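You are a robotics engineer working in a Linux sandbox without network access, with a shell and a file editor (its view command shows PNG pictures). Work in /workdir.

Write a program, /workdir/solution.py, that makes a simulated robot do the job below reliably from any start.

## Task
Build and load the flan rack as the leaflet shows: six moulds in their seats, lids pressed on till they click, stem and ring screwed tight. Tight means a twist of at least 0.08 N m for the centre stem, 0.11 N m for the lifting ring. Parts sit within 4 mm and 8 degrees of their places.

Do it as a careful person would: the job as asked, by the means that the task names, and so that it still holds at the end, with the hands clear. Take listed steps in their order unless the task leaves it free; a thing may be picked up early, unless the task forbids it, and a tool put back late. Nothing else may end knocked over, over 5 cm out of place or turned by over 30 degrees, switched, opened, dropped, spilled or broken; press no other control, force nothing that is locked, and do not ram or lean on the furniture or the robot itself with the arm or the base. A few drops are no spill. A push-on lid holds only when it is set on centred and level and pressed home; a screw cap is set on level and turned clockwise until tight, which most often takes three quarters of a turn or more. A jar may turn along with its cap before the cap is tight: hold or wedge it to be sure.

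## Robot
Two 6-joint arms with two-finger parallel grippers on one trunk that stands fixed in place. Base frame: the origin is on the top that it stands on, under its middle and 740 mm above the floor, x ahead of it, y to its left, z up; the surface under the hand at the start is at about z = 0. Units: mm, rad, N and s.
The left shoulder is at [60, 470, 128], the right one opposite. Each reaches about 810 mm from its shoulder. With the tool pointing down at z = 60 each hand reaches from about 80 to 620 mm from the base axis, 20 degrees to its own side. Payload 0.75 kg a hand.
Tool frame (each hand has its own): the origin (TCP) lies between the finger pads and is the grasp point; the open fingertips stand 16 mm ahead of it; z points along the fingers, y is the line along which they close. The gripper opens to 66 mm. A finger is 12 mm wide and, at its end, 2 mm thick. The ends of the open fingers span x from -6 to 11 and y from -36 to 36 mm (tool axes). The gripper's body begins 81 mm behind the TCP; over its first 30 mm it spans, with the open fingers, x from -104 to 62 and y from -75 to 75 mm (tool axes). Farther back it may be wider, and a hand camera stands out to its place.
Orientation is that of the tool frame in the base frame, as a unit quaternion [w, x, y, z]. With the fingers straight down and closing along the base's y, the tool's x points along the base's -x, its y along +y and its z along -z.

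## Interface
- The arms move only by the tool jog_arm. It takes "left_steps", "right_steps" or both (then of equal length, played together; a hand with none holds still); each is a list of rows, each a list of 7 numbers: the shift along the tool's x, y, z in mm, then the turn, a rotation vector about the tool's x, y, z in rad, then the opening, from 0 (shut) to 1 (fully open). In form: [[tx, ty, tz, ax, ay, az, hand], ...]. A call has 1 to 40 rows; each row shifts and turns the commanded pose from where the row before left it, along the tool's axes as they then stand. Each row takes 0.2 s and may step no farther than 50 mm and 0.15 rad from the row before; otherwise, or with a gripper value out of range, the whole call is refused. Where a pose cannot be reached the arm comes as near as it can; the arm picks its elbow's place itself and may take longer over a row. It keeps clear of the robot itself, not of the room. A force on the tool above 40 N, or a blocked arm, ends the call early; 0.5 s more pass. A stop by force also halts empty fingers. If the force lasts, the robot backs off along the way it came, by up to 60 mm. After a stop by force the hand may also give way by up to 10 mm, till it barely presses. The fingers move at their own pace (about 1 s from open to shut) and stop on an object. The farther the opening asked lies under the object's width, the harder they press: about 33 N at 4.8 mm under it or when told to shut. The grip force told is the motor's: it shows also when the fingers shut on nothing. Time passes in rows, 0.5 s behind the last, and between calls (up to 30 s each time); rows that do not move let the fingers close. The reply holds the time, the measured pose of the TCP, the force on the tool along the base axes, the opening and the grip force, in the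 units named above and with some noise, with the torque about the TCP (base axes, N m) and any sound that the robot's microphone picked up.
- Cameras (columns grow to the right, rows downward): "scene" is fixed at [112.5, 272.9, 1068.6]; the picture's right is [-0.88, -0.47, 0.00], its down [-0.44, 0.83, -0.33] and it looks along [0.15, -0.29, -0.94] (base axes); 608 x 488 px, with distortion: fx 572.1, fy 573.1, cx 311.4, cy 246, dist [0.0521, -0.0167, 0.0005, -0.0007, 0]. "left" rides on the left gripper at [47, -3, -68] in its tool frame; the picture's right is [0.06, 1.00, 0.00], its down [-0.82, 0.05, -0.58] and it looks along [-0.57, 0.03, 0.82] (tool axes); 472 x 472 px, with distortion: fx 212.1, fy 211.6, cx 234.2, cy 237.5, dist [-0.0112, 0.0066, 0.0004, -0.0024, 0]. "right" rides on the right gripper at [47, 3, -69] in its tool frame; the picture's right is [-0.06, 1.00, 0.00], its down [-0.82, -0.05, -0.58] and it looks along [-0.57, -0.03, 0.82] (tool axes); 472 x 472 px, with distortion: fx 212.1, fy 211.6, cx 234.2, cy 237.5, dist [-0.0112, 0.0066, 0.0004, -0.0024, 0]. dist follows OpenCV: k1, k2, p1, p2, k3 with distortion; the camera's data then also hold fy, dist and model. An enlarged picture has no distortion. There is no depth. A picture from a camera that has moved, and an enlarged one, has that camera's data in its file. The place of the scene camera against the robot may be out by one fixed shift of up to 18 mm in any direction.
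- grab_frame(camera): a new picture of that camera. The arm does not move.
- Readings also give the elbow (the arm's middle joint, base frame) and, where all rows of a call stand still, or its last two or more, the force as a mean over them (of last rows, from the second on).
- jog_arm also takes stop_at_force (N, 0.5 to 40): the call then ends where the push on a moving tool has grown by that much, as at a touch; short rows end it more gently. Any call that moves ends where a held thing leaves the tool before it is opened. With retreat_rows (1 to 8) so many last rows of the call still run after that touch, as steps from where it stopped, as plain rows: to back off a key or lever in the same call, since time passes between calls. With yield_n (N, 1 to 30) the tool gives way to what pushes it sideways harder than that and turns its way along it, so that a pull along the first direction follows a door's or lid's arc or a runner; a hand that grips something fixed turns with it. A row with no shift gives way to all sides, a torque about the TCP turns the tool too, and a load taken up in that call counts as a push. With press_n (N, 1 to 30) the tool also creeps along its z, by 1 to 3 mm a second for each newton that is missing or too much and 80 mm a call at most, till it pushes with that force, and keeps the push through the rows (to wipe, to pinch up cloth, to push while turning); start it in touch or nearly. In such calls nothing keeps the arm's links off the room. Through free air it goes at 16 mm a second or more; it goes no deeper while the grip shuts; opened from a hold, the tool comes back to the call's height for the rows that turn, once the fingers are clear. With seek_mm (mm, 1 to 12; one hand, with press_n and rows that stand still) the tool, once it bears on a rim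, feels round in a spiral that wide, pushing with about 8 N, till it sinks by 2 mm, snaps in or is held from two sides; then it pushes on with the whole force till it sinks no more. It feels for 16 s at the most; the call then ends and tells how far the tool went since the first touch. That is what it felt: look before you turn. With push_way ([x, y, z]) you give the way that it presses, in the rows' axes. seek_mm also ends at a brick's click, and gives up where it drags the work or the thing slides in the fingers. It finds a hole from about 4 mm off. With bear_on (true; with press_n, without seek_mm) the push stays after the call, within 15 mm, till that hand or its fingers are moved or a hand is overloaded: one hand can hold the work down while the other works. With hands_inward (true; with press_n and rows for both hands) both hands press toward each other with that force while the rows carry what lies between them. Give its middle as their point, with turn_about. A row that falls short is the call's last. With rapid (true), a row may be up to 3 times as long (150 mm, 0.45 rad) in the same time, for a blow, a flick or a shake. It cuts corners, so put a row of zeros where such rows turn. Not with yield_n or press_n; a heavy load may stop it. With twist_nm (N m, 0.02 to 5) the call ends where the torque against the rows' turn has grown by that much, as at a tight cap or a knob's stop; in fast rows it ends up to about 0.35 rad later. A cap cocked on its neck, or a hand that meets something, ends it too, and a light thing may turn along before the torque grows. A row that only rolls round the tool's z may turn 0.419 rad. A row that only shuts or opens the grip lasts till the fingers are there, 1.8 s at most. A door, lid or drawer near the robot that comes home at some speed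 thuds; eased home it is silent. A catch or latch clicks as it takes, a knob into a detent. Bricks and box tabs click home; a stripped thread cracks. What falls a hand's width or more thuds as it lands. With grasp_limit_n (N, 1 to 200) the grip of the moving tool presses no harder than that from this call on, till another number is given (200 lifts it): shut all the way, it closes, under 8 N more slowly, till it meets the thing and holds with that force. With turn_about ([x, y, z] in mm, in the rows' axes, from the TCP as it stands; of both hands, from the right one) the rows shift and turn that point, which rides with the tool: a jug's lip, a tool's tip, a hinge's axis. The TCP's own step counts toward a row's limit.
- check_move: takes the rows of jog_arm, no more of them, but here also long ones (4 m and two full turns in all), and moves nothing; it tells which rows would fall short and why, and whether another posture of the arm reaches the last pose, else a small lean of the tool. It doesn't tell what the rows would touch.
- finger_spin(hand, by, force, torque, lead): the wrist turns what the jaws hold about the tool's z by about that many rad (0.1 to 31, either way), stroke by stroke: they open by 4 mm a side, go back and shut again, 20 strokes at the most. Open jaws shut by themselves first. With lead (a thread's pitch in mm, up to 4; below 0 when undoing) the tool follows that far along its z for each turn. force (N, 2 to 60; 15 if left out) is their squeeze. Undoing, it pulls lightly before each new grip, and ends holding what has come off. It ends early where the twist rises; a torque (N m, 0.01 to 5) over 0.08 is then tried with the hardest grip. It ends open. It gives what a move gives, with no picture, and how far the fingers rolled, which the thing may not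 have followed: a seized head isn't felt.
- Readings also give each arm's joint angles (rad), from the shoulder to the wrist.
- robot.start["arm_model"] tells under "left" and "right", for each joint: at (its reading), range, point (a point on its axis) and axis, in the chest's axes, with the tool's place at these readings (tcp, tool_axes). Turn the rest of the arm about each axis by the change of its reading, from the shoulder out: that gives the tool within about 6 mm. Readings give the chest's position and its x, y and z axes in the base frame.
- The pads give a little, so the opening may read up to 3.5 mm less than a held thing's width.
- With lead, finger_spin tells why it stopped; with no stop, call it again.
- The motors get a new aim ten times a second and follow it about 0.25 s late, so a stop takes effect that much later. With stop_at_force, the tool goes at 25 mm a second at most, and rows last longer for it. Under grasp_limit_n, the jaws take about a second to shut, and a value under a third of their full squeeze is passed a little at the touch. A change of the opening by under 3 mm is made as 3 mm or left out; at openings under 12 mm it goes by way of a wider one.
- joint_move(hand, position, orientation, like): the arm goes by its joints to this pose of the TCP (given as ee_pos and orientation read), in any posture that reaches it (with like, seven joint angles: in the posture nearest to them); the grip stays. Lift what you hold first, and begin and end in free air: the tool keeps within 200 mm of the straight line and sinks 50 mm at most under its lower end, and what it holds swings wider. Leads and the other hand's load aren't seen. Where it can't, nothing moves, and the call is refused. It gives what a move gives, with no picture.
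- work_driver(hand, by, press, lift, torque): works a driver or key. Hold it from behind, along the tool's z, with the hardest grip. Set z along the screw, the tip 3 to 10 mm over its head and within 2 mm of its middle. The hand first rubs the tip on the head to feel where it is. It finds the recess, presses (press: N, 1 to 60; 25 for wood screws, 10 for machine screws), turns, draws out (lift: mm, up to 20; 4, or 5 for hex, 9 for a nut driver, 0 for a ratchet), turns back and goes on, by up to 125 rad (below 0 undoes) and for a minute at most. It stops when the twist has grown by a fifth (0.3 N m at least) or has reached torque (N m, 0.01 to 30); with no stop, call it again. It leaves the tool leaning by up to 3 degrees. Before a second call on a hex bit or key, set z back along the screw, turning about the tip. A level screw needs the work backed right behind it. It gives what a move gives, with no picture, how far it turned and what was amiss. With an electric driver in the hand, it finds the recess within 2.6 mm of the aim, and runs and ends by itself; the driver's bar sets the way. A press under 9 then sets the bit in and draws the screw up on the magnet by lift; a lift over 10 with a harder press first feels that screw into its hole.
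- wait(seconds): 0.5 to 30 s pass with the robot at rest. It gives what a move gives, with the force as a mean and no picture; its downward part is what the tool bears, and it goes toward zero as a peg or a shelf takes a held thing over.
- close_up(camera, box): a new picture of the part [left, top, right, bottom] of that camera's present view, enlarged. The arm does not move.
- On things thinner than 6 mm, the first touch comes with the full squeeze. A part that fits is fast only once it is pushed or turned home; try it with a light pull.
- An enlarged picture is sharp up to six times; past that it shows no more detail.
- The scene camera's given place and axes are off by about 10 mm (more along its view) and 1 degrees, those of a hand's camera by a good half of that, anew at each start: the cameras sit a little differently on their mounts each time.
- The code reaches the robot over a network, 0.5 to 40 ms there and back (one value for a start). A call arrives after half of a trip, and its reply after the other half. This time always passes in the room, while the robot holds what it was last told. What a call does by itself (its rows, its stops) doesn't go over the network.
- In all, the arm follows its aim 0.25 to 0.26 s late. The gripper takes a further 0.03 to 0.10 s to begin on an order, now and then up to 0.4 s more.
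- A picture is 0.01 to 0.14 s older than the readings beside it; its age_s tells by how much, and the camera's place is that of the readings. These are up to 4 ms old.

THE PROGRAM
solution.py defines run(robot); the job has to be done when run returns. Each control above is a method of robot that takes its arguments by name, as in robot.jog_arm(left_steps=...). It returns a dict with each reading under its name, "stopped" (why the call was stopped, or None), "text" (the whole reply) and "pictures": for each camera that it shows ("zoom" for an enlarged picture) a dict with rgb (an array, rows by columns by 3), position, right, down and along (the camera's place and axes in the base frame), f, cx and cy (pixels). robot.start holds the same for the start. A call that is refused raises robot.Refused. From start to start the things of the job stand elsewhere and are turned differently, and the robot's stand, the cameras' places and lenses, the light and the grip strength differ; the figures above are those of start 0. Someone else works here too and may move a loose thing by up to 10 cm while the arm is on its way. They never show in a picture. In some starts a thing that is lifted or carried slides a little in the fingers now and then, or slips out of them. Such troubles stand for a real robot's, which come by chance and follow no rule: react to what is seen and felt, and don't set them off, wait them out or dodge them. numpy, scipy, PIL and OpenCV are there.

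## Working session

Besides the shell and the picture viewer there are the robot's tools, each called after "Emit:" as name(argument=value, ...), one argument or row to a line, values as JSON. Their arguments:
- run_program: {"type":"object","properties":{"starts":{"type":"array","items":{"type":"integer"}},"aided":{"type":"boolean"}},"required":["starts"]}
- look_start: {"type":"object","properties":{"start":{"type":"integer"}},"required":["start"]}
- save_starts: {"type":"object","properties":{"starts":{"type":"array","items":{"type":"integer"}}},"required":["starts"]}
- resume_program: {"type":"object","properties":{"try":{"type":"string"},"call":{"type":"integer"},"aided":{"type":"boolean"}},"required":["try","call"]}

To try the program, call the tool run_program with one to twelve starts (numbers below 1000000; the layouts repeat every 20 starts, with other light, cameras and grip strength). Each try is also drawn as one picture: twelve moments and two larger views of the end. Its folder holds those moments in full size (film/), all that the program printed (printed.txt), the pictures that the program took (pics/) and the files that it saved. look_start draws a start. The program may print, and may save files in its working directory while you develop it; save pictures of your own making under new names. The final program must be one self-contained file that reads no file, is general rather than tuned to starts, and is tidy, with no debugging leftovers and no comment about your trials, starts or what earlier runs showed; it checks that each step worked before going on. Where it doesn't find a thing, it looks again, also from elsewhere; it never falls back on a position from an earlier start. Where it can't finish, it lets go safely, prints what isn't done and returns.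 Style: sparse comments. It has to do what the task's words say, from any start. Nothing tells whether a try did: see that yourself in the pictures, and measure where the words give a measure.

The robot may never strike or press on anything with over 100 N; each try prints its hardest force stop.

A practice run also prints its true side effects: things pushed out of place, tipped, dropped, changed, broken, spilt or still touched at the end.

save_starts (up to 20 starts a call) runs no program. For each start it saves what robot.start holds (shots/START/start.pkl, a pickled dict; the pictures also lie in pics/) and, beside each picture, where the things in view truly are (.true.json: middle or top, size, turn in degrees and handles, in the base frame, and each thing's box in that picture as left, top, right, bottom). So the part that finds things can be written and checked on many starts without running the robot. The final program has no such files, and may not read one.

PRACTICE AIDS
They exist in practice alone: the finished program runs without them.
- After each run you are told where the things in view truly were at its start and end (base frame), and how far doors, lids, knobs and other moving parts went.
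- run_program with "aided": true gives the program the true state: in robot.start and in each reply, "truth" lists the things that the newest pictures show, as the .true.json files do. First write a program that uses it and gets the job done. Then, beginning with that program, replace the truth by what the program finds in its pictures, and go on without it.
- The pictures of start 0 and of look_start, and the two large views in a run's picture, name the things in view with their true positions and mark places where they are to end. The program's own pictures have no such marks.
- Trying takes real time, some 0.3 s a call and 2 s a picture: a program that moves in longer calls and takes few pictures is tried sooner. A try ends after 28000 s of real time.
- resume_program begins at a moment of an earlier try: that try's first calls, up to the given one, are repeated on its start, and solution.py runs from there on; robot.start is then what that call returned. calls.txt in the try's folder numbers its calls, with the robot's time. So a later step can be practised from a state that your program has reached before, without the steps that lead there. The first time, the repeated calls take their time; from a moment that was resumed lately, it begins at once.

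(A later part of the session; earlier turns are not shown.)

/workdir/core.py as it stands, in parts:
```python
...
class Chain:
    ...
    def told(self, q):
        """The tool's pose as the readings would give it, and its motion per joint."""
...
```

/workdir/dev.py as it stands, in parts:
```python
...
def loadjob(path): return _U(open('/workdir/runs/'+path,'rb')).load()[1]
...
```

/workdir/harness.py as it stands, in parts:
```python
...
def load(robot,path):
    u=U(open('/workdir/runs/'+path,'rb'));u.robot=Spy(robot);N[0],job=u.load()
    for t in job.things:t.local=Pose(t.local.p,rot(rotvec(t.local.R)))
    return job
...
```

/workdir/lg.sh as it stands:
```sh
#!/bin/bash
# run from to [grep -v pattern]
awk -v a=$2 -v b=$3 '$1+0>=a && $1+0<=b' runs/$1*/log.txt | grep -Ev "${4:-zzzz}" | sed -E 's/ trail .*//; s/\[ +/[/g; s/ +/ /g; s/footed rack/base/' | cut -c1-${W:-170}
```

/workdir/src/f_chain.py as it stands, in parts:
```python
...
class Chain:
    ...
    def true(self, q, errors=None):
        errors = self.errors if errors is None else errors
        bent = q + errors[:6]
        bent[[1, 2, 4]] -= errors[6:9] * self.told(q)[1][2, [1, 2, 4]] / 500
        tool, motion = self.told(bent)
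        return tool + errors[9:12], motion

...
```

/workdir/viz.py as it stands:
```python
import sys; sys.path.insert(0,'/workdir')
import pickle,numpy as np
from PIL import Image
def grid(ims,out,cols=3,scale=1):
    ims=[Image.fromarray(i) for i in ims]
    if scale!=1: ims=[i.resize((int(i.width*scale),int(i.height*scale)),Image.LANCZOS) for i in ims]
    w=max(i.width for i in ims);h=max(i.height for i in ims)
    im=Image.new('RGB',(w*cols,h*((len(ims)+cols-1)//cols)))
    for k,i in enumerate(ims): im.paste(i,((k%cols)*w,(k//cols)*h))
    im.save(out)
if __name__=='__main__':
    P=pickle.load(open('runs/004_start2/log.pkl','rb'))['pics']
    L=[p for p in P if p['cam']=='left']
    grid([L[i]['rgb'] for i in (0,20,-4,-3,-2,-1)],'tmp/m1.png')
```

```bash
cd /workdir; ./lg.sh 024_start13 300 425 'lift|travel' | head -150
```

```text
 300 held lid 0.69/179 pad [2.3 -0.0 8.5] axis [0.2 0.1] moved [-0.8 -0.0 0.7] [0.1 -0.3 0.0] open 12.6
 300 yaw 210.0 17.9495718825004
 302 held lid 0.64/179 pad [2.4 -0.0 8.4] axis [0.2 0.2] moved [0.1 -0.0 -0.1] [0.1 0.1 0.1] open 12.6
 303 refit base 0.44/290 [213.8 -3.1 -0.2] t1.6 y60 moved [-0.1 0.8 -0.6] [0.5 0.2 -0.6]
 304 lower right [264.1 -2.6 97.6] miss [-2.5 -0.2 2.9] [-0.5 -0.3 -0.4]
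 305 held lid 0.64/180 pad [2.4 0.0 8.4] axis [0.1 0.2] moved [0.0 0.0 -0.0] [0.0 0.0 0.0] open 12.6
 306 refit base 0.43/262 [213.7 -3.3 -0.1] t1.4 y60 moved [-0.0 -0.2 0.2] [-0.1 -0.1 0.1]
 307 lower right [263.7 -2.2 83.9] miss [-0.4 0.6 0.0] [-0.2 -0.2 -0.0]
 308 lower right [263.7 -2.2 83.9] miss [-1.3 0.2 -1.1] [-0.3 0.0 0.1]
 309 lower right [263.7 -2.2 83.9] miss [0.7 -0.6 -1.6] [-0.1 0.2 0.1]
 310 lower right [263.7 -2.2 83.9] miss [0.6 -0.9 -1.4] [-0.1 0.3 0.1]
 311 lower right [263.7 -2.2 83.9] miss [1.0 0.0 1.3] [-0.0 0.1 0.1]
 311 offset 4 [-0.4 -0.8 9.8] [0.0 0.0 -0.0]
 312 sink 8.8 4.3
 313 sink 4.3 3.0
 314 sink 3.0 2.8
 315 sink 2.8 2.8
 315 STUCK lid [0.9 -3.4 3.8]
 318 held lid SLID 0.63/182 pad [2.4 -0.0 8.0] axis [-6.8 -0.4] moved [2.0 0.2 -0.5] [-0.4 6.9 4.4] open 12.6
 319 refit base 0.42/275 [213.9 -3.2 -0.6] t1.3 y60 moved [0.2 0.1 -0.5] [-0.0 -0.2 -0.3]
 320 lower right [262.7 -2.6 83.3] miss [-1.7 0.0 -3.8] [-0.3 -0.1 0.3]
 321 lower right [262.7 -2.6 83.3] miss [-0.3 -0.4 -2.1] [-0.1 0.1 -0.2]
 321 offset 1 [-0.2 0.6 6.4] [0.0 0.0 -0.0]
 322 sink 5.4 4.7
 323 sink 4.7 4.3
 323 STUCK lid [1.3 -1.6 5.3]
 326 held lid 0.61/184 pad [2.3 -0.0 8.0] axis [-9.3 0.2] moved [0.6 -0.2 -0.1] [0.6 2.5 -0.4] open 12.6
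 327 refit base 0.41/283 [213.6 -3.3 -0.4] t1.2 y60 moved [-0.3 -0.1 0.2] [-0.1 -0.1 0.3]
 328 lower right [260.5 -3.4 83.7] miss [3.5 -0.4 5.8] [0.3 -0.3 -0.3]
 329 lower right [260.5 -3.4 83.7] miss [3.5 -1.0 2.7] [0.3 -0.1 -0.5]
 330 lower right [260.5 -3.4 83.7] miss [2.8 -0.0 0.1] [0.3 -0.1 -0.3]
 331 lower right [260.5 -3.4 83.7] miss [3.4 -0.7 -0.7] [0.2 -0.1 -0.4]
 332 lower right [260.5 -3.4 83.7] miss [2.8 -0.4 0.2] [0.1 -0.2 -0.2]
 333 lower right [260.5 -3.4 83.7] miss [2.3 0.0 -0.3] [0.3 -0.3 -0.1]
 334 lower right [260.5 -3.4 83.7] miss [1.6 -0.1 2.3] [-0.0 -0.2 -0.3]
 334 offset 6 [-0.9 -1.4 10.8] [-1.4 -0.8 0.0]
 335 sink 9.8 6.0
 336 sink 6.0 5.4
 337 sink 5.4 5.5
 337 STUCK lid [0.5 -1.3 6.5]
 340 held lid 0.60/184 pad [2.3 0.0 8.0] axis [-9.9 0.5] moved [0.1 -0.1 -0.0] [0.2 0.6 -0.2] open 12.6
 341 refit base 0.40/287 [213.4 -5.2 0.1] t1.2 y60 moved [-0.2 -1.9 0.4] [0.0 -0.5 -0.7]
 342 lower right [262.3 -4.5 84.6] miss [0.6 0.2 -1.1] [0.2 -0.2 -0.2]
 343 lower right [262.3 -4.5 84.6] miss [0.0 -0.4 0.1] [-0.0 0.1 -0.1]
 343 offset 1 [-0.3 0.2 8.6] [1.4 0.8 -0.0]
 344 sink 7.6 5.0
 345 sink 5.0 4.9
 346 sink 4.9 4.9
 346 STUCK lid [0.2 -2.5 5.9]
 349 held lid 0.58/184 pad [2.3 0.0 8.0] axis [-10.0 0.6] moved [0.0 -0.0 0.0] [0.1 0.1 -0.1] open 12.6
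 350 refit base 0.40/292 [213.1 -5.9 2.4] t1.4 y58 moved [-0.4 -0.7 2.3] [-0.1 -0.8 -1.7]
 351 lower right [258.5 -5.8 87.6] miss [2.5 -0.7 1.6] [0.2 -0.3 0.0]
 352 lower right [258.5 -5.8 87.6] miss [0.2 -0.0 3.3] [0.3 -0.2 0.2]
 353 lower right [258.5 -5.8 87.6] miss [-1.1 0.4 1.6] [0.3 -0.2 0.2]
 354 lower right [258.5 -5.8 87.6] miss [-0.0 -0.5 1.9] [0.0 -0.1 -0.1]
 354 offset 3 [-0.4 0.2 10.4] [-0.8 1.4 0.0]
 355 sink 9.4 3.4
 356 sink 3.4 2.2
 357 sink 2.2 1.9
 366 > jog_arm {} [270.9, -1.4, 80.4] [-0.6, -2.3, 3.3] [-0.08, -0.04, -0.08] 13.0 stops so far: 1, the hardest at 42 N | stopped in row 3 (right hand): the force on the 
 366 STUCK lid [3.3 -6.6 2.0]
 367 > jog_arm {} [270.7, -1.9, 80.5] [5.8, 5.4, 9.3] [-0.18, -0.17, 0.11] 12.8 stops so far: 1, the hardest at 42 N
 368 > jog_arm {} [263.9, -5.7, 88.5] [2.7, 1.5, -6.6] [-0.01, -0.02, -0.16] 12.6 stops so far: 1, the hardest at 42 N
 369 held lid SLID 0.49/181 pad [1.6 0.0 9.4] axis [-19.0 1.6] moved [1.8 -0.3 0.8] [-0.5 9.5 -5.6] open 12.6
 370 refit base 0.40/277 [210.0 -5.8 2.3] t1.7 y60 moved [-3.1 0.1 -0.1] [0.2 -0.2 1.6]
 371 > jog_arm {} [263.4, -8.5, 91.8] [6.7, 4.9, 8.1] [-0.22, 0.55, -0.16] 12.6 stops so far: 1, the hardest at 42 N
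 371 lower right [254.6 -8.9 88.7] miss [0.8 -1.1 3.1] [0.5 0.3 -1.0]
 372 > jog_arm {} [266.5, -10.6, 85.8] [6.2, 1.0, 6.4] [-0.16, 0.55, -0.06] 12.6 stops so far: 1, the hardest at 42 N
 372 lower right [254.6 -8.9 88.7] miss [3.9 -3.2 -3.0] [-0.7 0.0 -0.0]
 373 > jog_arm {} [263.6, -7.7, 87.1] [7.5, 7.0, 6.1] [-0.23, 0.56, -0.14] 12.6 stops so far: 1, the hardest at 42 N
 373 lower right [254.6 -8.9 88.7] miss [1.0 -0.3 -1.6] [-0.2 0.1 -0.2]
 374 > jog_arm {} [261.1, -6.9, 87.0] [6.7, 6.6, 5.3] [-0.25, 0.51, -0.15] 12.6 stops so far: 1, the hardest at 42 N
 374 lower right [254.6 -8.9 88.7] miss [-1.5 0.5 -1.7] [-0.3 0.2 0.0]
 375 > jog_arm {} [258.5, -6.0, 87.5] [6.6, 6.6, 4.0] [-0.23, 0.39, -0.17] 12.6 stops so far: 1, the hardest at 42 N
 375 lower right [254.6 -8.9 88.7] miss [-4.1 1.4 -1.2] [-0.3 0.2 0.4]
 376 > jog_arm {} [260.8, -5.8, 87.9] [6.4, 8.8, 4.5] [-0.33, 0.45, -0.21] 12.6 stops so far: 1, the hardest at 42 N
 376 lower right [254.6 -8.9 88.7] miss [-1.8 1.6 -0.8] [0.2 0.1 0.0]
 377 > jog_arm {} [261.8, -7.3, 87.1] [5.1, 6.1, 3.5] [-0.17, 0.31, -0.17] 12.6 stops so far: 1, the hardest at 42 N
 377 lower right [254.6 -8.9 88.7] miss [-0.8 0.1 -1.6] [-0.0 0.2 0.1]
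 377 offset 6 [0.5 0.7 6.9] [0.8 -1.4 0.0]
 378 > jog_arm {} [262.6, -8.4, 83.7] [5.9, 6.3, 4.8] [-0.22, 0.43, -0.14] 12.6 stops so far: 1, the hardest at 42 N
 378 sink 5.9 2.5
 379 > jog_arm {} [262.8, -8.5, 83.0] [3.0, 4.6, 7.4] [-0.29, 0.24, -0.11] 12.6 stops so far: 1, the hardest at 42 N
 379 sink 2.5 1.8
 380 > jog_arm {} [263.1, -8.5, 82.6] [2.3, 2.9, 11.0] [-0.42, 0.16, -0.03] 12.6 stops so far: 1, the hardest at 42 N
 381 > jog_arm {} [263.1, -8.2, 82.5] [1.8, 2.3, 13.4] [-0.47, 0.18, 0.01] 12.6 stops so far: 1, the hardest at 42 N
 382 > jog_arm {} [263.3, -7.7, 82.7] [1.6, 1.2, 15.9] [-0.61, 0.25, -0.04] 12.6 stops so far: 1, the hardest at 42 N
 383 > jog_arm {} [263.0, -7.1, 82.5] [0.2, -0.2, 17.2] [-0.58, 0.09, -0.03] 12.6 stops so far: 1, the hardest at 42 N
 384 > jog_arm {} [262.9, -6.3, 82.7] [0.7, -1.9, 19.3] [-0.68, 0.07, 0.01] 12.6 stops so far: 1, the hardest at 42 N
 385 > jog_arm {} [263.3, -5.2, 82.3] [1.5, -1.6, 23.7] [-0.72, 0.15, 0.04] 12.8 stops so far: 1, the hardest at 42 N
 386 > jog_arm {} [263.6, -5.0, 82.4] [0.8, -3.0, 24.3] [-0.73, 0.07, 0.06] 12.8 stops so far: 1, the hardest at 42 N
 387 > jog_arm {} [263.8, -4.8, 82.4] [0.1, -2.5, 27.0] [-0.74, 0.2, -0.01] 12.8 stops so far: 1, the hardest at 42 N
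 388 > jog_arm {} [264.2, -4.1, 82.1] [-0.9, -5.9, 30.8] [-0.83, 0.14, -0.08] 12.8 stops so far: 1, the hardest at 42 N
 389 > jog_arm {} [264.6, -3.6, 81.7] [0.0, -5.5, 30.6] [-0.87, 0.29, 0.0] 13.0 stops so far: 1, the hardest at 42 N
 390 > jog_arm {} [265.2, -3.0, 80.8] [-0.7, -4.5, 28.2] [-0.75, 0.17, 0.0] 13.0 stops so far: 1, the hardest at 42 N
 391 > jog_arm {} [265.9, -2.4, 80.7] [-1.6, -8.2, 33.7] [-0.83, 0.08, 0.03] 13.0 stops so far: 1, the hardest at 42 N
 392 > jog_arm {} [266.1, -2.0, 81.0] [-2.4, -9.9, 36.0] [-0.85, 0.09, 0.0] 13.0 stops so far: 1, the hardest at 42 N
 392 STUCK lid [1.3 -7.2 0.8]
 393 > jog_arm {} [266.3, -3.2, 81.6] [3.9, 5.2, 5.1] [-0.25, 0.29, -0.1] 12.8 stops so far: 1, the hardest at 42 N
 394 > jog_arm {} [264.4, -9.2, 96.2] [3.3, 1.1, -6.4] [-0.01, -0.04, -0.12] 12.6 stops so far: 1, the hardest at 42 N
 394 TROUBLE Trouble("the lid doesn't go into its place")
 395 > jog_arm {} [264.0, -9.9, 96.6] [6.4, 10.4, 2.9] [-0.18, 0.35, -0.24] 12.6 stops so far: 1, the hardest at 42 N
 396 > jog_arm {} [253.8, -13.4, 163.8] [-0.1, 0.1, -2.9] [0.08, -0.06, -0.03] 12.6 stops so far: 1, the hardest at 42 N
 397 > jog_arm {} [271.1, -57.4, 190.6] [-3.8, -7.7, -3.7] [0.04, -0.09, 0.13] 12.6 stops so far: 1, the hardest at 42 N
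 398 refit base WEAK 0.07/202 [206.1 -5.8 2.8] t1.8 y59 moved [-3.9 -0.0 0.6] [0.1 -0.0 -0.2]
 399 refit base 0.46/164 [199.9 -12.6 0.4] t0.1 y59 moved [1.8 -1.3 -1.8] [-0.1 0.0 -0.8]
 400 > jog_arm {} [267.1, -60.2, 184.6] [5.2, 7.4, 1.9] [0.01, 0.09, 0.07] 12.6 stops so far: 1, the hardest at 42 N
 401 refit mould 0.65/204 [246.5 -13.5 16.5] t0.1 y119 moved [-0.0 -1.5 0.0] [-0.0 -0.0 0.0]
 401 refit mould 0.54/241 [175.1 -53.1 16.6] t0.1 y44 moved [-0.8 -0.4 0.0] [-0.0 0.0 -0.0]
 401 yaw 300.0 22.046978832334673
 402 > jog_arm {} [254.2, -17.1, 117.5] [1.0, 1.5, 1.8] [-0.1, 0.02, -0.05] 12.6 stops so far: 1, the hardest at 42 N
 403 held lid SLID 0.42/175 pad [-0.8 -0.2 14.6] axis [-35.4 0.8] moved [2.2 0.0 2.6] [-1.3 18.8 -0.6] open 12.6
 404 refit base 0.52/317 [199.8 -12.4 0.2] t0.1 y59 moved [-0.1 0.1 -0.2] [0.1 -0.1 -0.1]
 405 > jog_arm {} [241.2, -24.8, 100.4] [0.6, -1.5, 7.5] [-0.11, 0.28, 0.12] 12.4 stops so far: 1, the hardest at 42 N
 405 lower right [250.4 -22.1 101.3] miss [-11.5 -2.1 4.3] [-0.1 0.6 0.9]
 406 held lid SLID 0.44/176 pad [0.7 -0.1 12.3] axis [-32.7 -2.2] moved [0.8 0.9 -1.7] [-0.7 -3.2 4.1] open 12.4
 407 refit base 0.53/280 [200.0 -12.6 0.3] t0.1 y59 moved [0.2 -0.2 0.1] [0.0 0.0 0.0]
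 408 > jog_arm {} [250.4, -17.0, 84.8] [-0.9, -0.3, 8.5] [-0.13, 0.17, -0.02] 12.6 stops so far: 1, the hardest at 42 N
 408 lower right [249.2 -19.6 86.9] miss [-1.2 3.0 3.0] [0.7 0.0 0.0]
 409 > jog_arm {} [251.7, -19.1, 84.4] [-0.5, -0.4, 9.6] [-0.14, 0.18, 0.01] 12.6 stops so far: 1, the hardest at 42 N
 409 lower right [249.2 -19.6 86.9] miss [-0.1 1.0 2.6] [0.1 0.0 0.2]
 410 > jog_arm {} [252.2, -19.2, 83.4] [-1.0, -0.6, 10.7] [-0.18, 0.12, 0.03] 12.6 stops so far: 1, the hardest at 42 N
 410 lower right [249.2 -19.6 86.9] miss [0.5 0.8 1.6] [0.3 -0.0 0.1]
 411 > jog_arm {} [252.7, -19.7, 82.7] [-0.4, -0.3, 11.5] [-0.09, 0.08, -0.01] 12.6 stops so far: 1, the hardest at 42 N
 411 lower right [249.2 -19.6 86.9] miss [1.0 0.3 0.8] [0.3 -0.1 -0.3]
 412 > jog_arm {} [251.7, -20.1, 81.2] [0.2, 0.8, 10.0] [-0.1, 0.09, 0.0] 12.6 stops so far: 1, the hardest at 42 N
 412 lower right [249.2 -19.6 86.9] miss [-0.0 -0.1 -0.7] [-0.0 -0.1 -0.0]
 412 offset 4 [-0.1 0.0 7.8] [-0.0 0.0 -0.0]
 413 > jog_arm {} [251.1, -17.8, 79.5] [0.6, 0.7, 13.1] [-0.15, 0.12, 0.0] 12.4 stops so far: 1, the hardest at 42 N
 413 sink 6.8 5.2
 414 > jog_arm {} [250.9, -17.1, 79.4] [0.3, -2.5, 18.6] [-0.33, 0.2, 0.01] 12.4 stops so far: 1, the hardest at 42 N
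 414 sink 5.2 5.1
 414 STUCK lid [3.1 -1.1 6.1]
 415 > jog_arm {} [251.0, -17.0, 79.4] [0.9, 0.9, 11.5] [-0.16, 0.11, -0.01] 12.4 stops so far: 1, the hardest at 42 N
 416 > jog_arm {} [250.9, -21.0, 83.6] [-1.6, -0.7, -3.4] [0.11, -0.05, 0.02] 12.4 stops so far: 1, the hardest at 42 N
 417 held lid SLID 0.50/175 pad [-0.9 0.0 9.6] axis [-16.5 -0.9] moved [-6.2 -0.3 -0.5] [5.7 -17.9 8.8] open 12.4
 418 refit base 0.52/285 [200.0 -12.9 -0.1] t0.2 y59 moved [0.0 -0.3 -0.4] [-0.2 0.1 0.1]
 419 > jog_arm {} [255.4, -18.5, 75.0] [0.9, 1.7, 6.1] [0.05, 0.05, -0.06] 12.4 stops so far: 1, the hardest at 42 N
 419 lower right [248.9 -16.5 84.9] miss [0.0 -0.9 -6.6] [-0.7 -0.4 0.2]
 420 > jog_arm {} [254.3, -19.2, 79.0] [0.9, 1.5, 6.7] [-0.07, -0.05, -0.05] 12.4 stops so far: 1, the hardest at 42 N
 420 lower right [248.9 -16.5 84.9] miss [-1.1 -1.6 -2.6] [-0.5 0.1 0.1]
 421 > jog_arm {} [255.2, -18.3, 79.3] [-0.6, 1.6, 1.5] [-0.12, -0.02, -0.07] 12.4 stops so far: 1, the hardest at 42 N
 421 lower right [248.9 -16.5 84.9] miss [-0.2 -0.7 -2.3] [-0.4 0.1 0.1]
 422 > jog_arm {} [255.2, -18.1, 78.2] [0.6, 1.4, 1.9] [-0.1, 0.02, -0.07] 12.4 stops so far: 1, the hardest at 42 N
 422 lower right [248.9 -16.5 84.9] miss [-0.2 -0.5 -3.4] [-0.3 -0.0 0.1]
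 423 > jog_arm {} [254.9, -18.2, 81.9] [-1.0, -0.2, 2.3] [-0.03, -0.04, -0.07] 12.4 stops so far: 1, the hardest at 42 N
 423 lower right [248.9 -16.5 84.9] miss [-0.5 -0.6 0.4] [-0.1 -0.0 0.2]
 423 offset 4 [-0.3 0.7 8.9] [-0.0 0.0 -0.0]
 424 > jog_arm {} [255.5, -16.9, 78.1] [0.1, 0.8, 7.0] [-0.29, 0.01, -0.05] 12.4 stops so far: 1, the hardest at 42 N
 424 sink 7.9 4.1
```

```bash
cd /workdir; ls runs | tail -30; cat > tmp/lidstat.py <<'E'
import sys,re,glob
for d in sorted(glob.glob('runs/'+sys.argv[1]+'*')):
    print('==',d);cur=None;out=[]
    for l in open(d+'/log.txt'):
        w=l.split()
        if len(w)<2: continue
        if w[1]=='held': cur=w[2]
        if cur!=sys.argv[2]: continue
        l=re.sub(r'\[ +','[',l);l=re.sub(' +',' ',l)
        if w[1]=='yaw': out.append('\n %s y%s'%(w[0],w[2][:3]))
        if w[1]=='offset': out.append('o'+w[2]+re.search(r'\[.*?\]',l).group(0))
        if w[1]=='sink': out.append(w[3])
        if w[1]=='STUCK': out.append('STUCK'+re.search(r'\[.*?\]',l).group(0)+'\n    ')
        if 'heard: snap' in l: out.append('SNAP')
        if w[1]=='seated': out.append('seated'+re.search(r'\[.*?\]',l).group(0))
    print(' '.join(out)[:int(sys.argv[3]) if len(sys.argv)>3 else 1500])
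E
python3 tmp/lidstat.py 023 lid 900; python3 tmp/lidstat.py 024 lid 1300
```

```text
010_start5
011_start5
012_start0
012_start5
013_start0
014_start0
015_start0
016_start0
017_start0
018_start0
019_start0
019_start1
019_start5
020_start5
021_start0
021_start1
021_start5
022_start0
022_start1
022_start5
023_start0
023_start1
023_start13
023_start5
024_start0
024_start1
024_start10
024_start13
024_start18
024_start7
== runs/023_start0

 264 y225 o1[-0.3 0.3 8.3] 3.6 0.8 SNAP seated[-0.4 -0.8 1.3] 
 287 y135 o1[-0.5 0.4 8.4] 3.4 0.5 SNAP seated[0.6 0.6 1.1] 
 311 y0.0 o3[0.5 -0.6 8.6] 3.2 2.7 o1[0.1 -0.6 8.8] 3.2 0.7 SNAP seated[-0.8 2.2 0.8]
== runs/023_start1

 270 y119 o3[-0.3 0.7 9.3] 0.4 SNAP seated[-0.3 0.8 1.2] 
 298 y0.0 o1[-0.3 0.3 8.9] 1.3 0.2 SNAP seated[-1.7 2.0 1.0] 
 322 y255 o1[-0.6 -0.0 8.2] 1.3 0.6 SNAP seated[-1.3 -0.1 0.9]
== runs/023_start13

 275 y105 o0[-0.1 -0.2 8.2] 0.8 SNAP seated[0.6 0.6 0.9] 
 301 y225 o0[0.5 -0.2 9.3] 3.1 0.9 SNAP seated[-0.4 -0.2 1.1] 
 326 y0.0 o1[0.1 0.3 9.3] 0.0 SNAP seated[0.4 0.1 0.7]
== runs/023_start5

 272 y345 o2[-0.2 0.1 8.2] 0.9 SNAP seated[-0.7 -0.6 1.0] 
 295 y119 o1[-0.4 -0.5 7.0] 1.6 0.5 SNAP seated[-0.1 0.6 1.0] 
 323 y0.0 o1[0.3 0.3 9.3] 0.4 SNAP seated[-1.1 -0.3 0.9]
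== runs/024_start0

 271 y239 o2[0.1 0.2 7.5] 1.5 0.9 SNAP seated[0.1 0.1 0.4] 
 298 y135 o5[0.1 0.4 10.0] 3.0 1.7 1.5 SNAP seated[0.0 -0.0 0.1] 
 329 y0.0 o2[0.3 -0.1 8.6] 1.2 0.7 SNAP seated[-0.1 -0.1 0.5] 
 725 y14. o2[-0.6 -0.4 10.3] 2.3 0.3 SNAP seated[-0.4 -0.0 0.6] 
 755 y135 o2[0.3 -0.2 9.6] 3.3 3.0 2.6 SNAP seated[0.7 0.2 0.5] 
 786 y45. o1[0.1 -0.2 9.7] 2.6 2.4 SNAP seated[-0.0 -0.3 0.4]
== runs/024_start1

 273 y119 o3[0.2 -0.3 8.2] 5.0 3.7 2.1 2.0 STUCK[-2.0 7.3 2.3]
     o6[3.4 -0.5 6.6] 4.3 4.1 STUCK[3.1 0.6 5.1]
     o1[-0.5 0.4 9.2] 5.2 4.4 3.6 STUCK[-2.0 2.8 4.6]
     o3[0.4 -0.6 6.8] 3.0 2.9 2.9 3.0 STUCK[-0.6 3.1 4.0]
     
 342 y29. o4[0.0 -0.3 7.1] 1.3 0.2 SNAP seated[-0.2 -0.2 0.5] 
 373 y300 o3[-0.5 0.4 6.4] 4.1 3.7 STUCK[1.0 -1.1 4.7]
     o2[-0.6 0.2 8.6] 4.2 3.1 3.0 2.7 STUCK[2.3 -3.4 2.8]
     o4[-0.7 -0.1 8.1] 4.5 4.2 4.0 STUCK[2.7 0.2 5.0]
     o2[0.3 -0.1 8.0] 4.4 4.3 4.2 STUCK[1.6 -0.9 5.2]
     o1[-0.0 0.2 8.2] 2.0 1.8 SNAP seated[0.2 0.2 0.5] 
 450 y29. o3[-0.3 -0.7 8.6] 3.8 1.3 0.9 SNAP seated[0.1 -0.0 -0.1]
== runs/024_start10

 265 y105 o1[0.3 -0.1 8.4] 3.8 2.6 -0.2 SNAP seated[0.1 -0.0 0.2] 
 290 y315 o1[0.6 -0.3 7.8] 3.3 2.8 SNAP seated[-0.2 -0.1 0.5] 
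 317 y345 o0[0.0 0.3 9.2] 4.9 4.5 4.5 STUCK[3.1 -0.5 5.5]
     o2[-0.1 0.6 8.5] 3.9 1.7 1.4 SNAP seated[-0.9 -1.8 3.4]
== runs/024_start13

 273 y105 o0[-0.2 -0.4 7.5] 1.6 0.3 SNAP seated[0.1 -0.1 0.0] 
 300 y210 o4[-0.4 -0.8 9.8] 4.3 3.0 2.8 2.8 STUCK[0.9 -3.4 3.8]
     o1[-0.2 0.6 6.4] 4.7 4.3 STUCK[1.3 -1.6 5.3]
     o6[-0.9 -1.4 10.8] 6.0 5.4 5.5 STUCK[0.5 -1.3 6.5]
     o1[-0.3 0.2 8.6] 5.0 4.9 4.9 STUCK[0.2 -2.5 5.9]
     o3[-0.4 0.2 10.4] 3.4 2.2 1.9 STUCK[3.3 -6.6 2.0]
     o6[0.5 0.7 6.9] 2.5 1.8 STUCK[1.3 -7.2 0.8]
     
 401 y300 o4[-0.1 0.0 7.8] 5.2 5.1 STUCK[3.1 -1.1 6.1]
     o4[-0.3 0.7 8.9] 4.1 3.8 0.5 SNAP seated[-1.0 -0.5 1.0] 
 442 y59. o4[-0.0 0.0 7.9] 4.2 1.9 1.0 SNAP seated[0.2 0.0 0.3] 
 829 y225 o1[-0.0 -0.5 9.9] 0.2 SNAP seated[0.3 0.2 0.5] 
 854 y75. o1[0.3 -0.4 8.9] 3.1 1.1 SNAP seated[0.1 -0.1 0.2] 
 887 y180 o3[0.2 -0.5 8.9] 3.5 1.8 1.7 SNAP seated[0.4 0.3 0.7]
== runs/024_start18

 292 y285 o2[0.3 -0.4 6.6] 3.2 1.4 1.2 SNAP seated[0.1 -0.1 -0.1] 
 322 y345 o1[0.5 -0.4 8.7] 2.7 1.3 0.9 STUCK[5.6 -2.5 0.1]
     o2[0.6 -0.3 9.4] 3.5 3.4 3.5 3.3 STUCK[2.0 -1.3 4.3]
     o0[-0.4 -0.5 8.4] 0.6 SNAP seated[-0.3 0.1 0.4] 
 374 y0.0 o1[0.6 0.4 9.3] 0.4 SNAP seated[-1.6 -0.1 2.6]
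== runs/024_start7

 272 y285 o0[0.2 0.5 10.4] 2.9 1.0 SNAP seated[0.2 1.5 2.7] 
 298 y330 o1[0.2 0.2 8.7] 0.6 SNAP seated[0.8 0.8 1.8] 
 324 y75. o3[0.4 0.1 9.1] 4.1 2.3 1.9 SNAP seated[-0.1 0.1 0.4] 
 769 y0.0 o1[-0.1 -0.6 9.2] 2.7 2.7 SNAP seated[-0.7 0.5 1.4] 
 801 y119 o2[-0.2 -0.7 5.8] 3.8 3.6 STUCK[-0.8 -0.7 4.6]
     o0[-0.1 0.3 5.8] 4.3 2.9 2.7 STUCK[-7.2 3.9 2.5]
     o6[-1.5 0.3 14.3] 12.2 STUCK[-2.6 3.2 13.2]
     o6[0.8 3.8 14.5] 13.6 STUCK[-1.8 7.9 14.6]
     o6[-3.6 2.3 12.7] 11.4 STUCK[-5.1 5.7 12.4]
     o6[-1.7 2.4 12.1] 10.8 STUCK[-4.5 7.2 11.8]
     
 888 y119 o6[-4.5 -4.3 8.2] 6.5 5.6 STUCK[-7.9 -1.6 6.6]
     2.8 2.5 
 931 y165 o5[-0.0 -1.1 9.0] 3.5 3.1 3.1 2.9 STUCK[-1.8 1.6 3.9]
     o3[0.6 0.3 8.0] 4.2 3.8 4.0 STUCK[-0.8 2.1 5.0]
     o3[0.8 0.4 10.0] 4.7 4.4 4.7 STUCK[-1.4 2.8 5.7]
     o1[0.2 0.1 8.8] 4.0 4.0 4.2 STUCK[-2.0 2.0 5.2]
     o3[-0.4 0.3 10.7] 9.1 STUCK[-3.2 1.5 10.1]
     o0[-0.3 0.4 11.0] 9.5 STUCK[-1.4 4.3 10.5]
     2.4 2.1 
 1015 y165 o0[-0.1 -0.4 9.3] 4.3 3.7 3.5 3.1 STUCK[-1.5 2.0 4.1]
     o3[-0.3 -0.8 9.3] 6.5 STUCK[-2.7 1.6 7.5]
     o3[-0.6 0.5 9.7] 8.4 STUCK[-0.3 1.2 9.4]
     o1[-0.6 -0.1 8.9] 4.1 3.3 3.3 3.1 STUCK[-5.7 3.1 4.1]
     o6[-4.7 0.7 15.8] 15.2 STUCK[-8.0 1.1 16.2]
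     o6[-6.5 -0.7 14.4] 14.4 STUCK[-6.4 1.0 15.4]
     1.4 
 1099 y180 
```

```bash
cd /workdir; ls tmp/old; grep -n "def snap" -A22 tmp/old/*hands*.py | head -80; grep -n "def place" -A48 tmp/old/*hands*.py | head -90
```

```text
i_hands.py
j_job.py
127:    def place(self, arm, support, seat, depth, slack=0.8, yaws=YAWS):
128-        """Sets the held part on a seat of the support, into which it sinks by depth."""
129-        thing = arm.held
130-        room = self.gauge(arm, GRIPS[thing.shape][2], floor=0, load=False)
131-
132-        def tool(yaw, height):
133-            return support.pose @ seat @ level(height * UP, yaw) @ thing.local.inv
134-
135-        def cost(yaw):
136-            poses = [tool(yaw, height) for height in (0, depth + 8, depth + 22)]
137-            return effort(arm, *poses) + crowding(min(map(room, poses)))
138-
139-        def offset():
140-            return (support.pose @ seat).inv(thing.pose.p)
141-
142-        def look():
143-            view = arm.look(np.vstack([(self.upper or self.base).cloud, thing.cloud]))
144-            self.check_held(arm, view)
145-            if thing.shape is not UPPER:
146-                self.check_rack(view)
147-
148-        yaw = min(yaws, key=cost)
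149-        outward = (support.pose(seat.p) - self.base.pose.p) * [0.6, 0.6, 0]
150-        self.travel(arm, tool(yaw, depth + 26) + outward * bool(self.upper))
151-        look()
152-        arm.lower(tool(yaw, depth + 12), learn=1)
153-        for _ in range(4):
154-            look()
155-            for attempt in range(7):
156-                arm.lower(tool(yaw, depth + 4))
157-                x, y, height = offset()
158-                if np.hypot(x, y) < slack + 0.1 * attempt and depth + 1 < height < depth + 7:
159-                    break
160-            arm.shift((depth - 4.5 - height) * UP, speed=2.5)
161-            if offset()[2] > depth - 2.2:
162-                arm.shift(-4 * UP, speed=2)
163-            log("offset", attempt, np.array([x, y, height]), offset())
164-            if offset()[2] < depth - 2.2:
165-                if depth > 6:
166-                    arm.shift((6 - depth - 2) * UP)
167-                    log("bottom", offset())
168-                return
169-            arm.lift(14 * UP)
170-        raise Trouble(f"the {thing.shape.name} doesn't go into its place")
171-
172-    def press(self, arm):
173-        """Pushes down, a little harder each time, till it snaps."""
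174-        for _ in range(14):
175-            reply = arm.shift(-3 * UP, speed=1.5)
```

```bash
cd /workdir; python3 -c "
import json,glob
f=glob.glob('shots/0/pics/*right*.true.json')[0];d=json.load(open(f));print({k:v for k,v in d.items() if k!='things'});print(d['things'][:3])"; cat src/f_chain.py; grep -n "CHECKPOINT" runs/024_start{1,7,13}/log.txt
```

```text
{'time_s': 0.0}
[{'name': 'footed flan rack', 'centre': [307.0, 53.0, 15.0], 'size': [162.0, 162.0, 30.0], 'yaw': 88.0, 'tilt': 0, 'foot_top_z': [0.0, 30.0], 'box': [400, 14, 475, 168]}, {'name': 'pillar', 'centre': [285.0, 190.0, 47.0], 'size': [14.0, 14.0, 77.0], 'yaw': -90.0, 'tilt': 0, 'foot_top_z': [8.0, 85.0]}, {'name': 'pillar', 'centre': [375.0, 190.0, 47.0], 'size': [14.0, 14.0, 77.0], 'yaw': -90.0, 'tilt': 0, 'foot_top_z': [8.0, 85.0]}]


# ---------------------------------------------------------------- kinematics

JOINTS = [0, 1, 3, 4, 5, 6]
# How far off the readings may be: joint zeros, sag, foot, camera place and camera axes.
ERROR_SPREAD = np.r_[1.0 * DEG, 0.5 * DEG, 0.5 * DEG, [2.5 * DEG] * 3, [0.4 * DEG] * 3, 8, 8, 4, [4] * 3, [0.5 * DEG] * 3]
SIGHTING_SPREAD = np.array([0.25, 0.25, 0.3, 0.003, 0.003, 0.002])


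def reported_pose(reading, side):
    w, x, y, z = reading[side + "_orientation"]
    return Pose(reading[side + "_ee_pos"], Rotation.from_quat([x, y, z, w]).as_matrix())


class Chain:
    """One arm's geometry, as the readings have it and with the errors that calibration finds."""

    def __init__(self, start, side):
        model = start["arm_model"][side]
        chest = np.array(start["chest position"], float)
        self.home = np.array(model["at"])[JOINTS]
        self.limits = np.array(model["range"])[JOINTS]
        self.points = np.array(model["point"])[JOINTS] + chest
        self.axes = unit(np.array(model["axis"])[JOINTS])
        self.tool = Pose(model["tcp"] + chest, Rotation.from_matrix(np.array(model["tool_axes"]).T).as_matrix())
        self.shoulder = self.points[1]
        self.lens = View(start["pictures"][side])
        self.told_mount = self.tool.inv @ self.lens.told
        self.errors = np.zeros(len(ERROR_SPREAD))

    def told(self, q):
        """The tool's pose as the readings would give it, and its motion per joint."""
        R, p = np.eye(3), np.zeros(3)
        axes, points = np.zeros((6, 3)), np.zeros((6, 3))
        for i in range(6):
            axes[i], points[i] = R @ self.axes[i], R @ self.points[i] + p
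            turn = rot(axes[i] * (q[i] - self.home[i]))
            R, p = turn @ R, turn @ (p - points[i]) + points[i]
        tool = Pose(p, R) @ self.tool
        return tool, np.vstack([np.cross(axes, tool.p - points).T, axes.T])

    def true(self, q, errors=None):
        errors = self.errors if errors is None else errors
        bent = q + errors[:6]
        bent[[1, 2, 4]] -= errors[6:9] * self.told(q)[1][2, [1, 2, 4]] / 500
        tool, motion = self.told(bent)
        return tool + errors[9:12], motion

    def mount(self, errors=None):
        return self.told_mount.moved((self.errors if errors is None else errors)[12:])

    def refine(self, pose, q):
        """Sharpens the coarse joint readings with the finer reading of the pose."""
        told, motion = self.told(q)
        weighted = motion.T * ([1 / 0.05 ** 2] * 3 + [1 / 0.0005 ** 2] * 3)
        return q + np.linalg.solve(weighted @ motion + np.eye(6) / 0.003 ** 2, weighted @ pose.minus(told))

    def solve(self, goal, q):
        for _ in range(16):
            pose, motion = self.true(q)
            miss = goal.minus(pose)
            if norm(miss[:3]) < 0.01 and norm(miss[3:]) < 5e-5:
                return q
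            step = np.linalg.solve(motion + 1e-9 * np.eye(6), miss)
            q = q + step * min(1, 0.4 / np.abs(step).max())
        return None

    def reach(self, goal, margin=1):
        """Joint angles for a true pose, with the elbow up and room to spare, or None."""
        if norm(goal.p - 200 * goal.axis - self.shoulder) > 630:
            return None
        turn = wrap(bearing(goal.p - 200 * goal.axis - self.shoulder) - bearing(self.tool.p - self.shoulder))
        q = np.array([self.home[0] + turn * self.axes[0][2], 0.3, 1.2, 0, 1.4, 0])
        seed = self.true(q)[0]
        q[5] = rotvec(goal.R.T @ (swing(seed.axis, goal.axis) @ seed.R))[2] * -1
        q = self.solve(goal, q)
        if q is None:
            return None
        q[5] = wrap(q[5])
        return q if self.spare(q) > 0.02 + 0.1 * margin else None

    def spare(self, q):
        return np.r_[q - self.limits[:, 0], self.limits[:, 1] - q, q[2] - 0.3, 1.9 - abs(q[3]), q[4] - 0.15].min()

    def calibrate(self, sightings, fingers, known=None):
        """Finds the errors from the footed rack's and the fingers' poses in the camera; gives the rack's pose."""
        first = known or self.true(sightings[0][0])[0] @ self.mount() @ sightings[0][1]
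        turns = [(self.true(q)[0] @ self.mount() @ seen).yaw - first.yaw for q, seen in sightings]
        turns = [turn - wrap(turn, TURN / 3) for turn in turns]

        def rack(x, turn=0.0):
            return level([*(first.p[:2] + x[:2]), 0], first.yaw + x[2] / 100 + turn)

        def misses(x):
            errors = x[3:] * ERROR_SPREAD
            mount = self.mount(errors)
            views = [(self.true(q, errors)[0] @ mount @ seen).minus(rack(x, turn)) / SIGHTING_SPREAD
                     for (q, seen), turn in zip(sightings, turns)]
            grip = (mount @ fingers).minus(Pose()) / [0.25, 0.2, 0.3, 0.02, 0.02, 0.004]
            return np.r_[np.ravel(views), grip, x[3:], x[:3] / (0.5 if known else 100)]

        x = least_squares(misses, np.r_[np.zeros(3), self.errors / ERROR_SPREAD], max_nfev=4).x
        best = least_squares(misses, x, loss="cauchy", f_scale=3, max_nfev=12)
        self.errors = best.x[3:] * ERROR_SPREAD
        fitting = np.abs(best.fun[:6 * len(sightings)]).reshape(-1, 6).max(1) < 6
        return rack(best.x), fitting
runs/024_start1/log.txt:54:  90 CHECKPOINT prepare t=123
runs/024_start1/log.txt:70: 109 CHECKPOINT centre t=152
runs/024_start1/log.txt:140: 196 CHECKPOINT stem t=331
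runs/024_start1/log.txt:213: 264 CHECKPOINT moulds t=455
runs/024_start1/log.txt:406: 472 CHECKPOINT lids t=761
runs/024_start7/log.txt:54:  90 CHECKPOINT prepare t=120
runs/024_start7/log.txt:71: 110 CHECKPOINT centre t=150
runs/024_start7/log.txt:143: 199 CHECKPOINT stem t=334
runs/024_start7/log.txt:211: 263 CHECKPOINT moulds t=449
runs/024_start7/log.txt:286: 343 CHECKPOINT lids t=572
runs/024_start7/log.txt:454: 499 CHECKPOINT pillars t=788
runs/024_start7/log.txt:484: 530 CHECKPOINT upper t=839
runs/024_start7/log.txt:512: 557 CHECKPOINT sleeve t=878
runs/024_start7/log.txt:608: 692 CHECKPOINT ring t=1119
runs/024_start7/log.txt:682: 760 CHECKPOINT moulds2 t=1234
runs/024_start7/log.txt:1289:1151 CHECKPOINT lids2 t=1871
runs/024_start13/log.txt:52:  88 CHECKPOINT prepare t=122
runs/024_start13/log.txt:69: 108 CHECKPOINT centre t=152
runs/024_start13/log.txt:143: 199 CHECKPOINT stem t=346
runs/024_start13/log.txt:213: 264 CHECKPOINT moulds t=465
runs/024_start13/log.txt:469: 463 CHECKPOINT lids t=770
runs/024_start13/log.txt:584: 531 CHECKPOINT pillars t=880
runs/024_start13/log.txt:691: 589 CHECKPOINT upper t=979
runs/024_start13/log.txt:738: 616 CHECKPOINT sleeve t=1018
runs/024_start13/log.txt:931: 752 CHECKPOINT ring t=1263
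runs/024_start13/log.txt:1046: 819 CHECKPOINT moulds2 t=1374
runs/024_start13/log.txt:1191: 912 CHECKPOINT lids2 t=1515
```

```bash
cd /workdir; cat > tmp/stiff.py <<'E'
from dev import *
for run in ('024_start13','024_start7','024_start0'):
    job=loadjob(run+'/ck_lids.pkl');D=pickle.load(open(f'runs/{run}/d.pkl','rb'))
    for side in ('right',):
        ch=getattr(job,side).chain;E=[];Tq=[];Q=[]
        for s,aim,q,F,M in D:
            if s==side and np.abs(aim-q).max()>1e-6:
                J=ch.told(q)[1];E.append(aim-q);Tq.append(J[:3].T@np.array(F)/1000+J[3:].T@np.array(M));Q.append(q)
        E,Tq,Q=map(np.array,(E,Tq,Q));print(run,side,len(E))
        for j in range(6):
            m=np.ones(len(E),bool)
            for _ in range(6):
                A=np.c_[E[:,j],np.ones(len(E))];c=np.linalg.lstsq(A[m],Tq[m,j],rcond=None)[0];r=Tq[:,j]-A@c;m=np.abs(r)<2.5*r[m].std()
            print(j,'K %.1f off %.2f res %.3f'%(-c[0],c[1],r[m].std()),m.sum(),'E pct',np.percentile(E[:,j]*1000,[2,10,30,50,70,90,98]).round(0))
E
python3 -m tmp.stiff
```

```text
024_start13 right 483
0 K 29.7 off -0.06 res 0.338 449 E pct [-14. -11.  -6.  -4.   0.  18.  23.]
1 K 98.5 off -1.11 res 1.685 441 E pct [-26. -16.  -2.   5.  10.  24.  51.]
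2 K 101.2 off -1.06 res 1.421 461 E pct [-25. -13.  -2.   5.  13.  27.  38.]
3 K 0.2 off 0.05 res 0.130 398 E pct [-24.  -9.   1.   5.   9.  13.  24.]
4 K 1.5 off -0.30 res 0.523 428 E pct [-18. -11.  -4.  -0.   3.   8.  14.]
5 K 2.0 off 0.04 res 0.058 447 E pct [-16. -12.  -6.  -1.   5.  12.  30.]
024_start7 right 589
0 K 66.9 off -0.06 res 0.403 576 E pct [-35. -10.  -6.  -2.   1.   6.  22.]
1 K 165.7 off -3.08 res 2.050 581 E pct [-42. -26. -15.  -5.   5.  28.  49.]
2 K 118.6 off -0.60 res 1.872 556 E pct [-17.  -7.   2.   9.  21.  42.  65.]
3 K 0.7 off 0.04 res 0.137 531 E pct [-29. -18.   0.   3.   5.   9.  13.]
4 K -3.4 off -0.36 res 0.722 530 E pct [-26. -19.  -7.  -0.   4.  12.  18.]
5 K 1.8 off 0.03 res 0.054 529 E pct [-15. -11.  -5.   1.   5.  15.  29.]
024_start0 right 369
0 K 28.6 off 0.03 res 0.289 360 E pct [-11.  -9.  -6.  -5.  -4.   2.   8.]
1 K 126.0 off -1.22 res 1.702 368 E pct [-26. -16.  -4.   2.   7.  13.  26.]
2 K 60.4 off -1.37 res 1.586 360 E pct [-32. -21. -12.  -4.   4.  13.  19.]
3 K 0.8 off 0.10 res 0.121 340 E pct [-26. -12.   0.   2.   4.  13.  15.]
4 K 10.0 off -0.25 res 0.564 332 E pct [-12.  -6.  -2.   2.   7.  12.  19.]
5 K 1.9 off 0.04 res 0.037 342 E pct [-13.  -8.  -3.  -0.   4.  14.  27.]
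```

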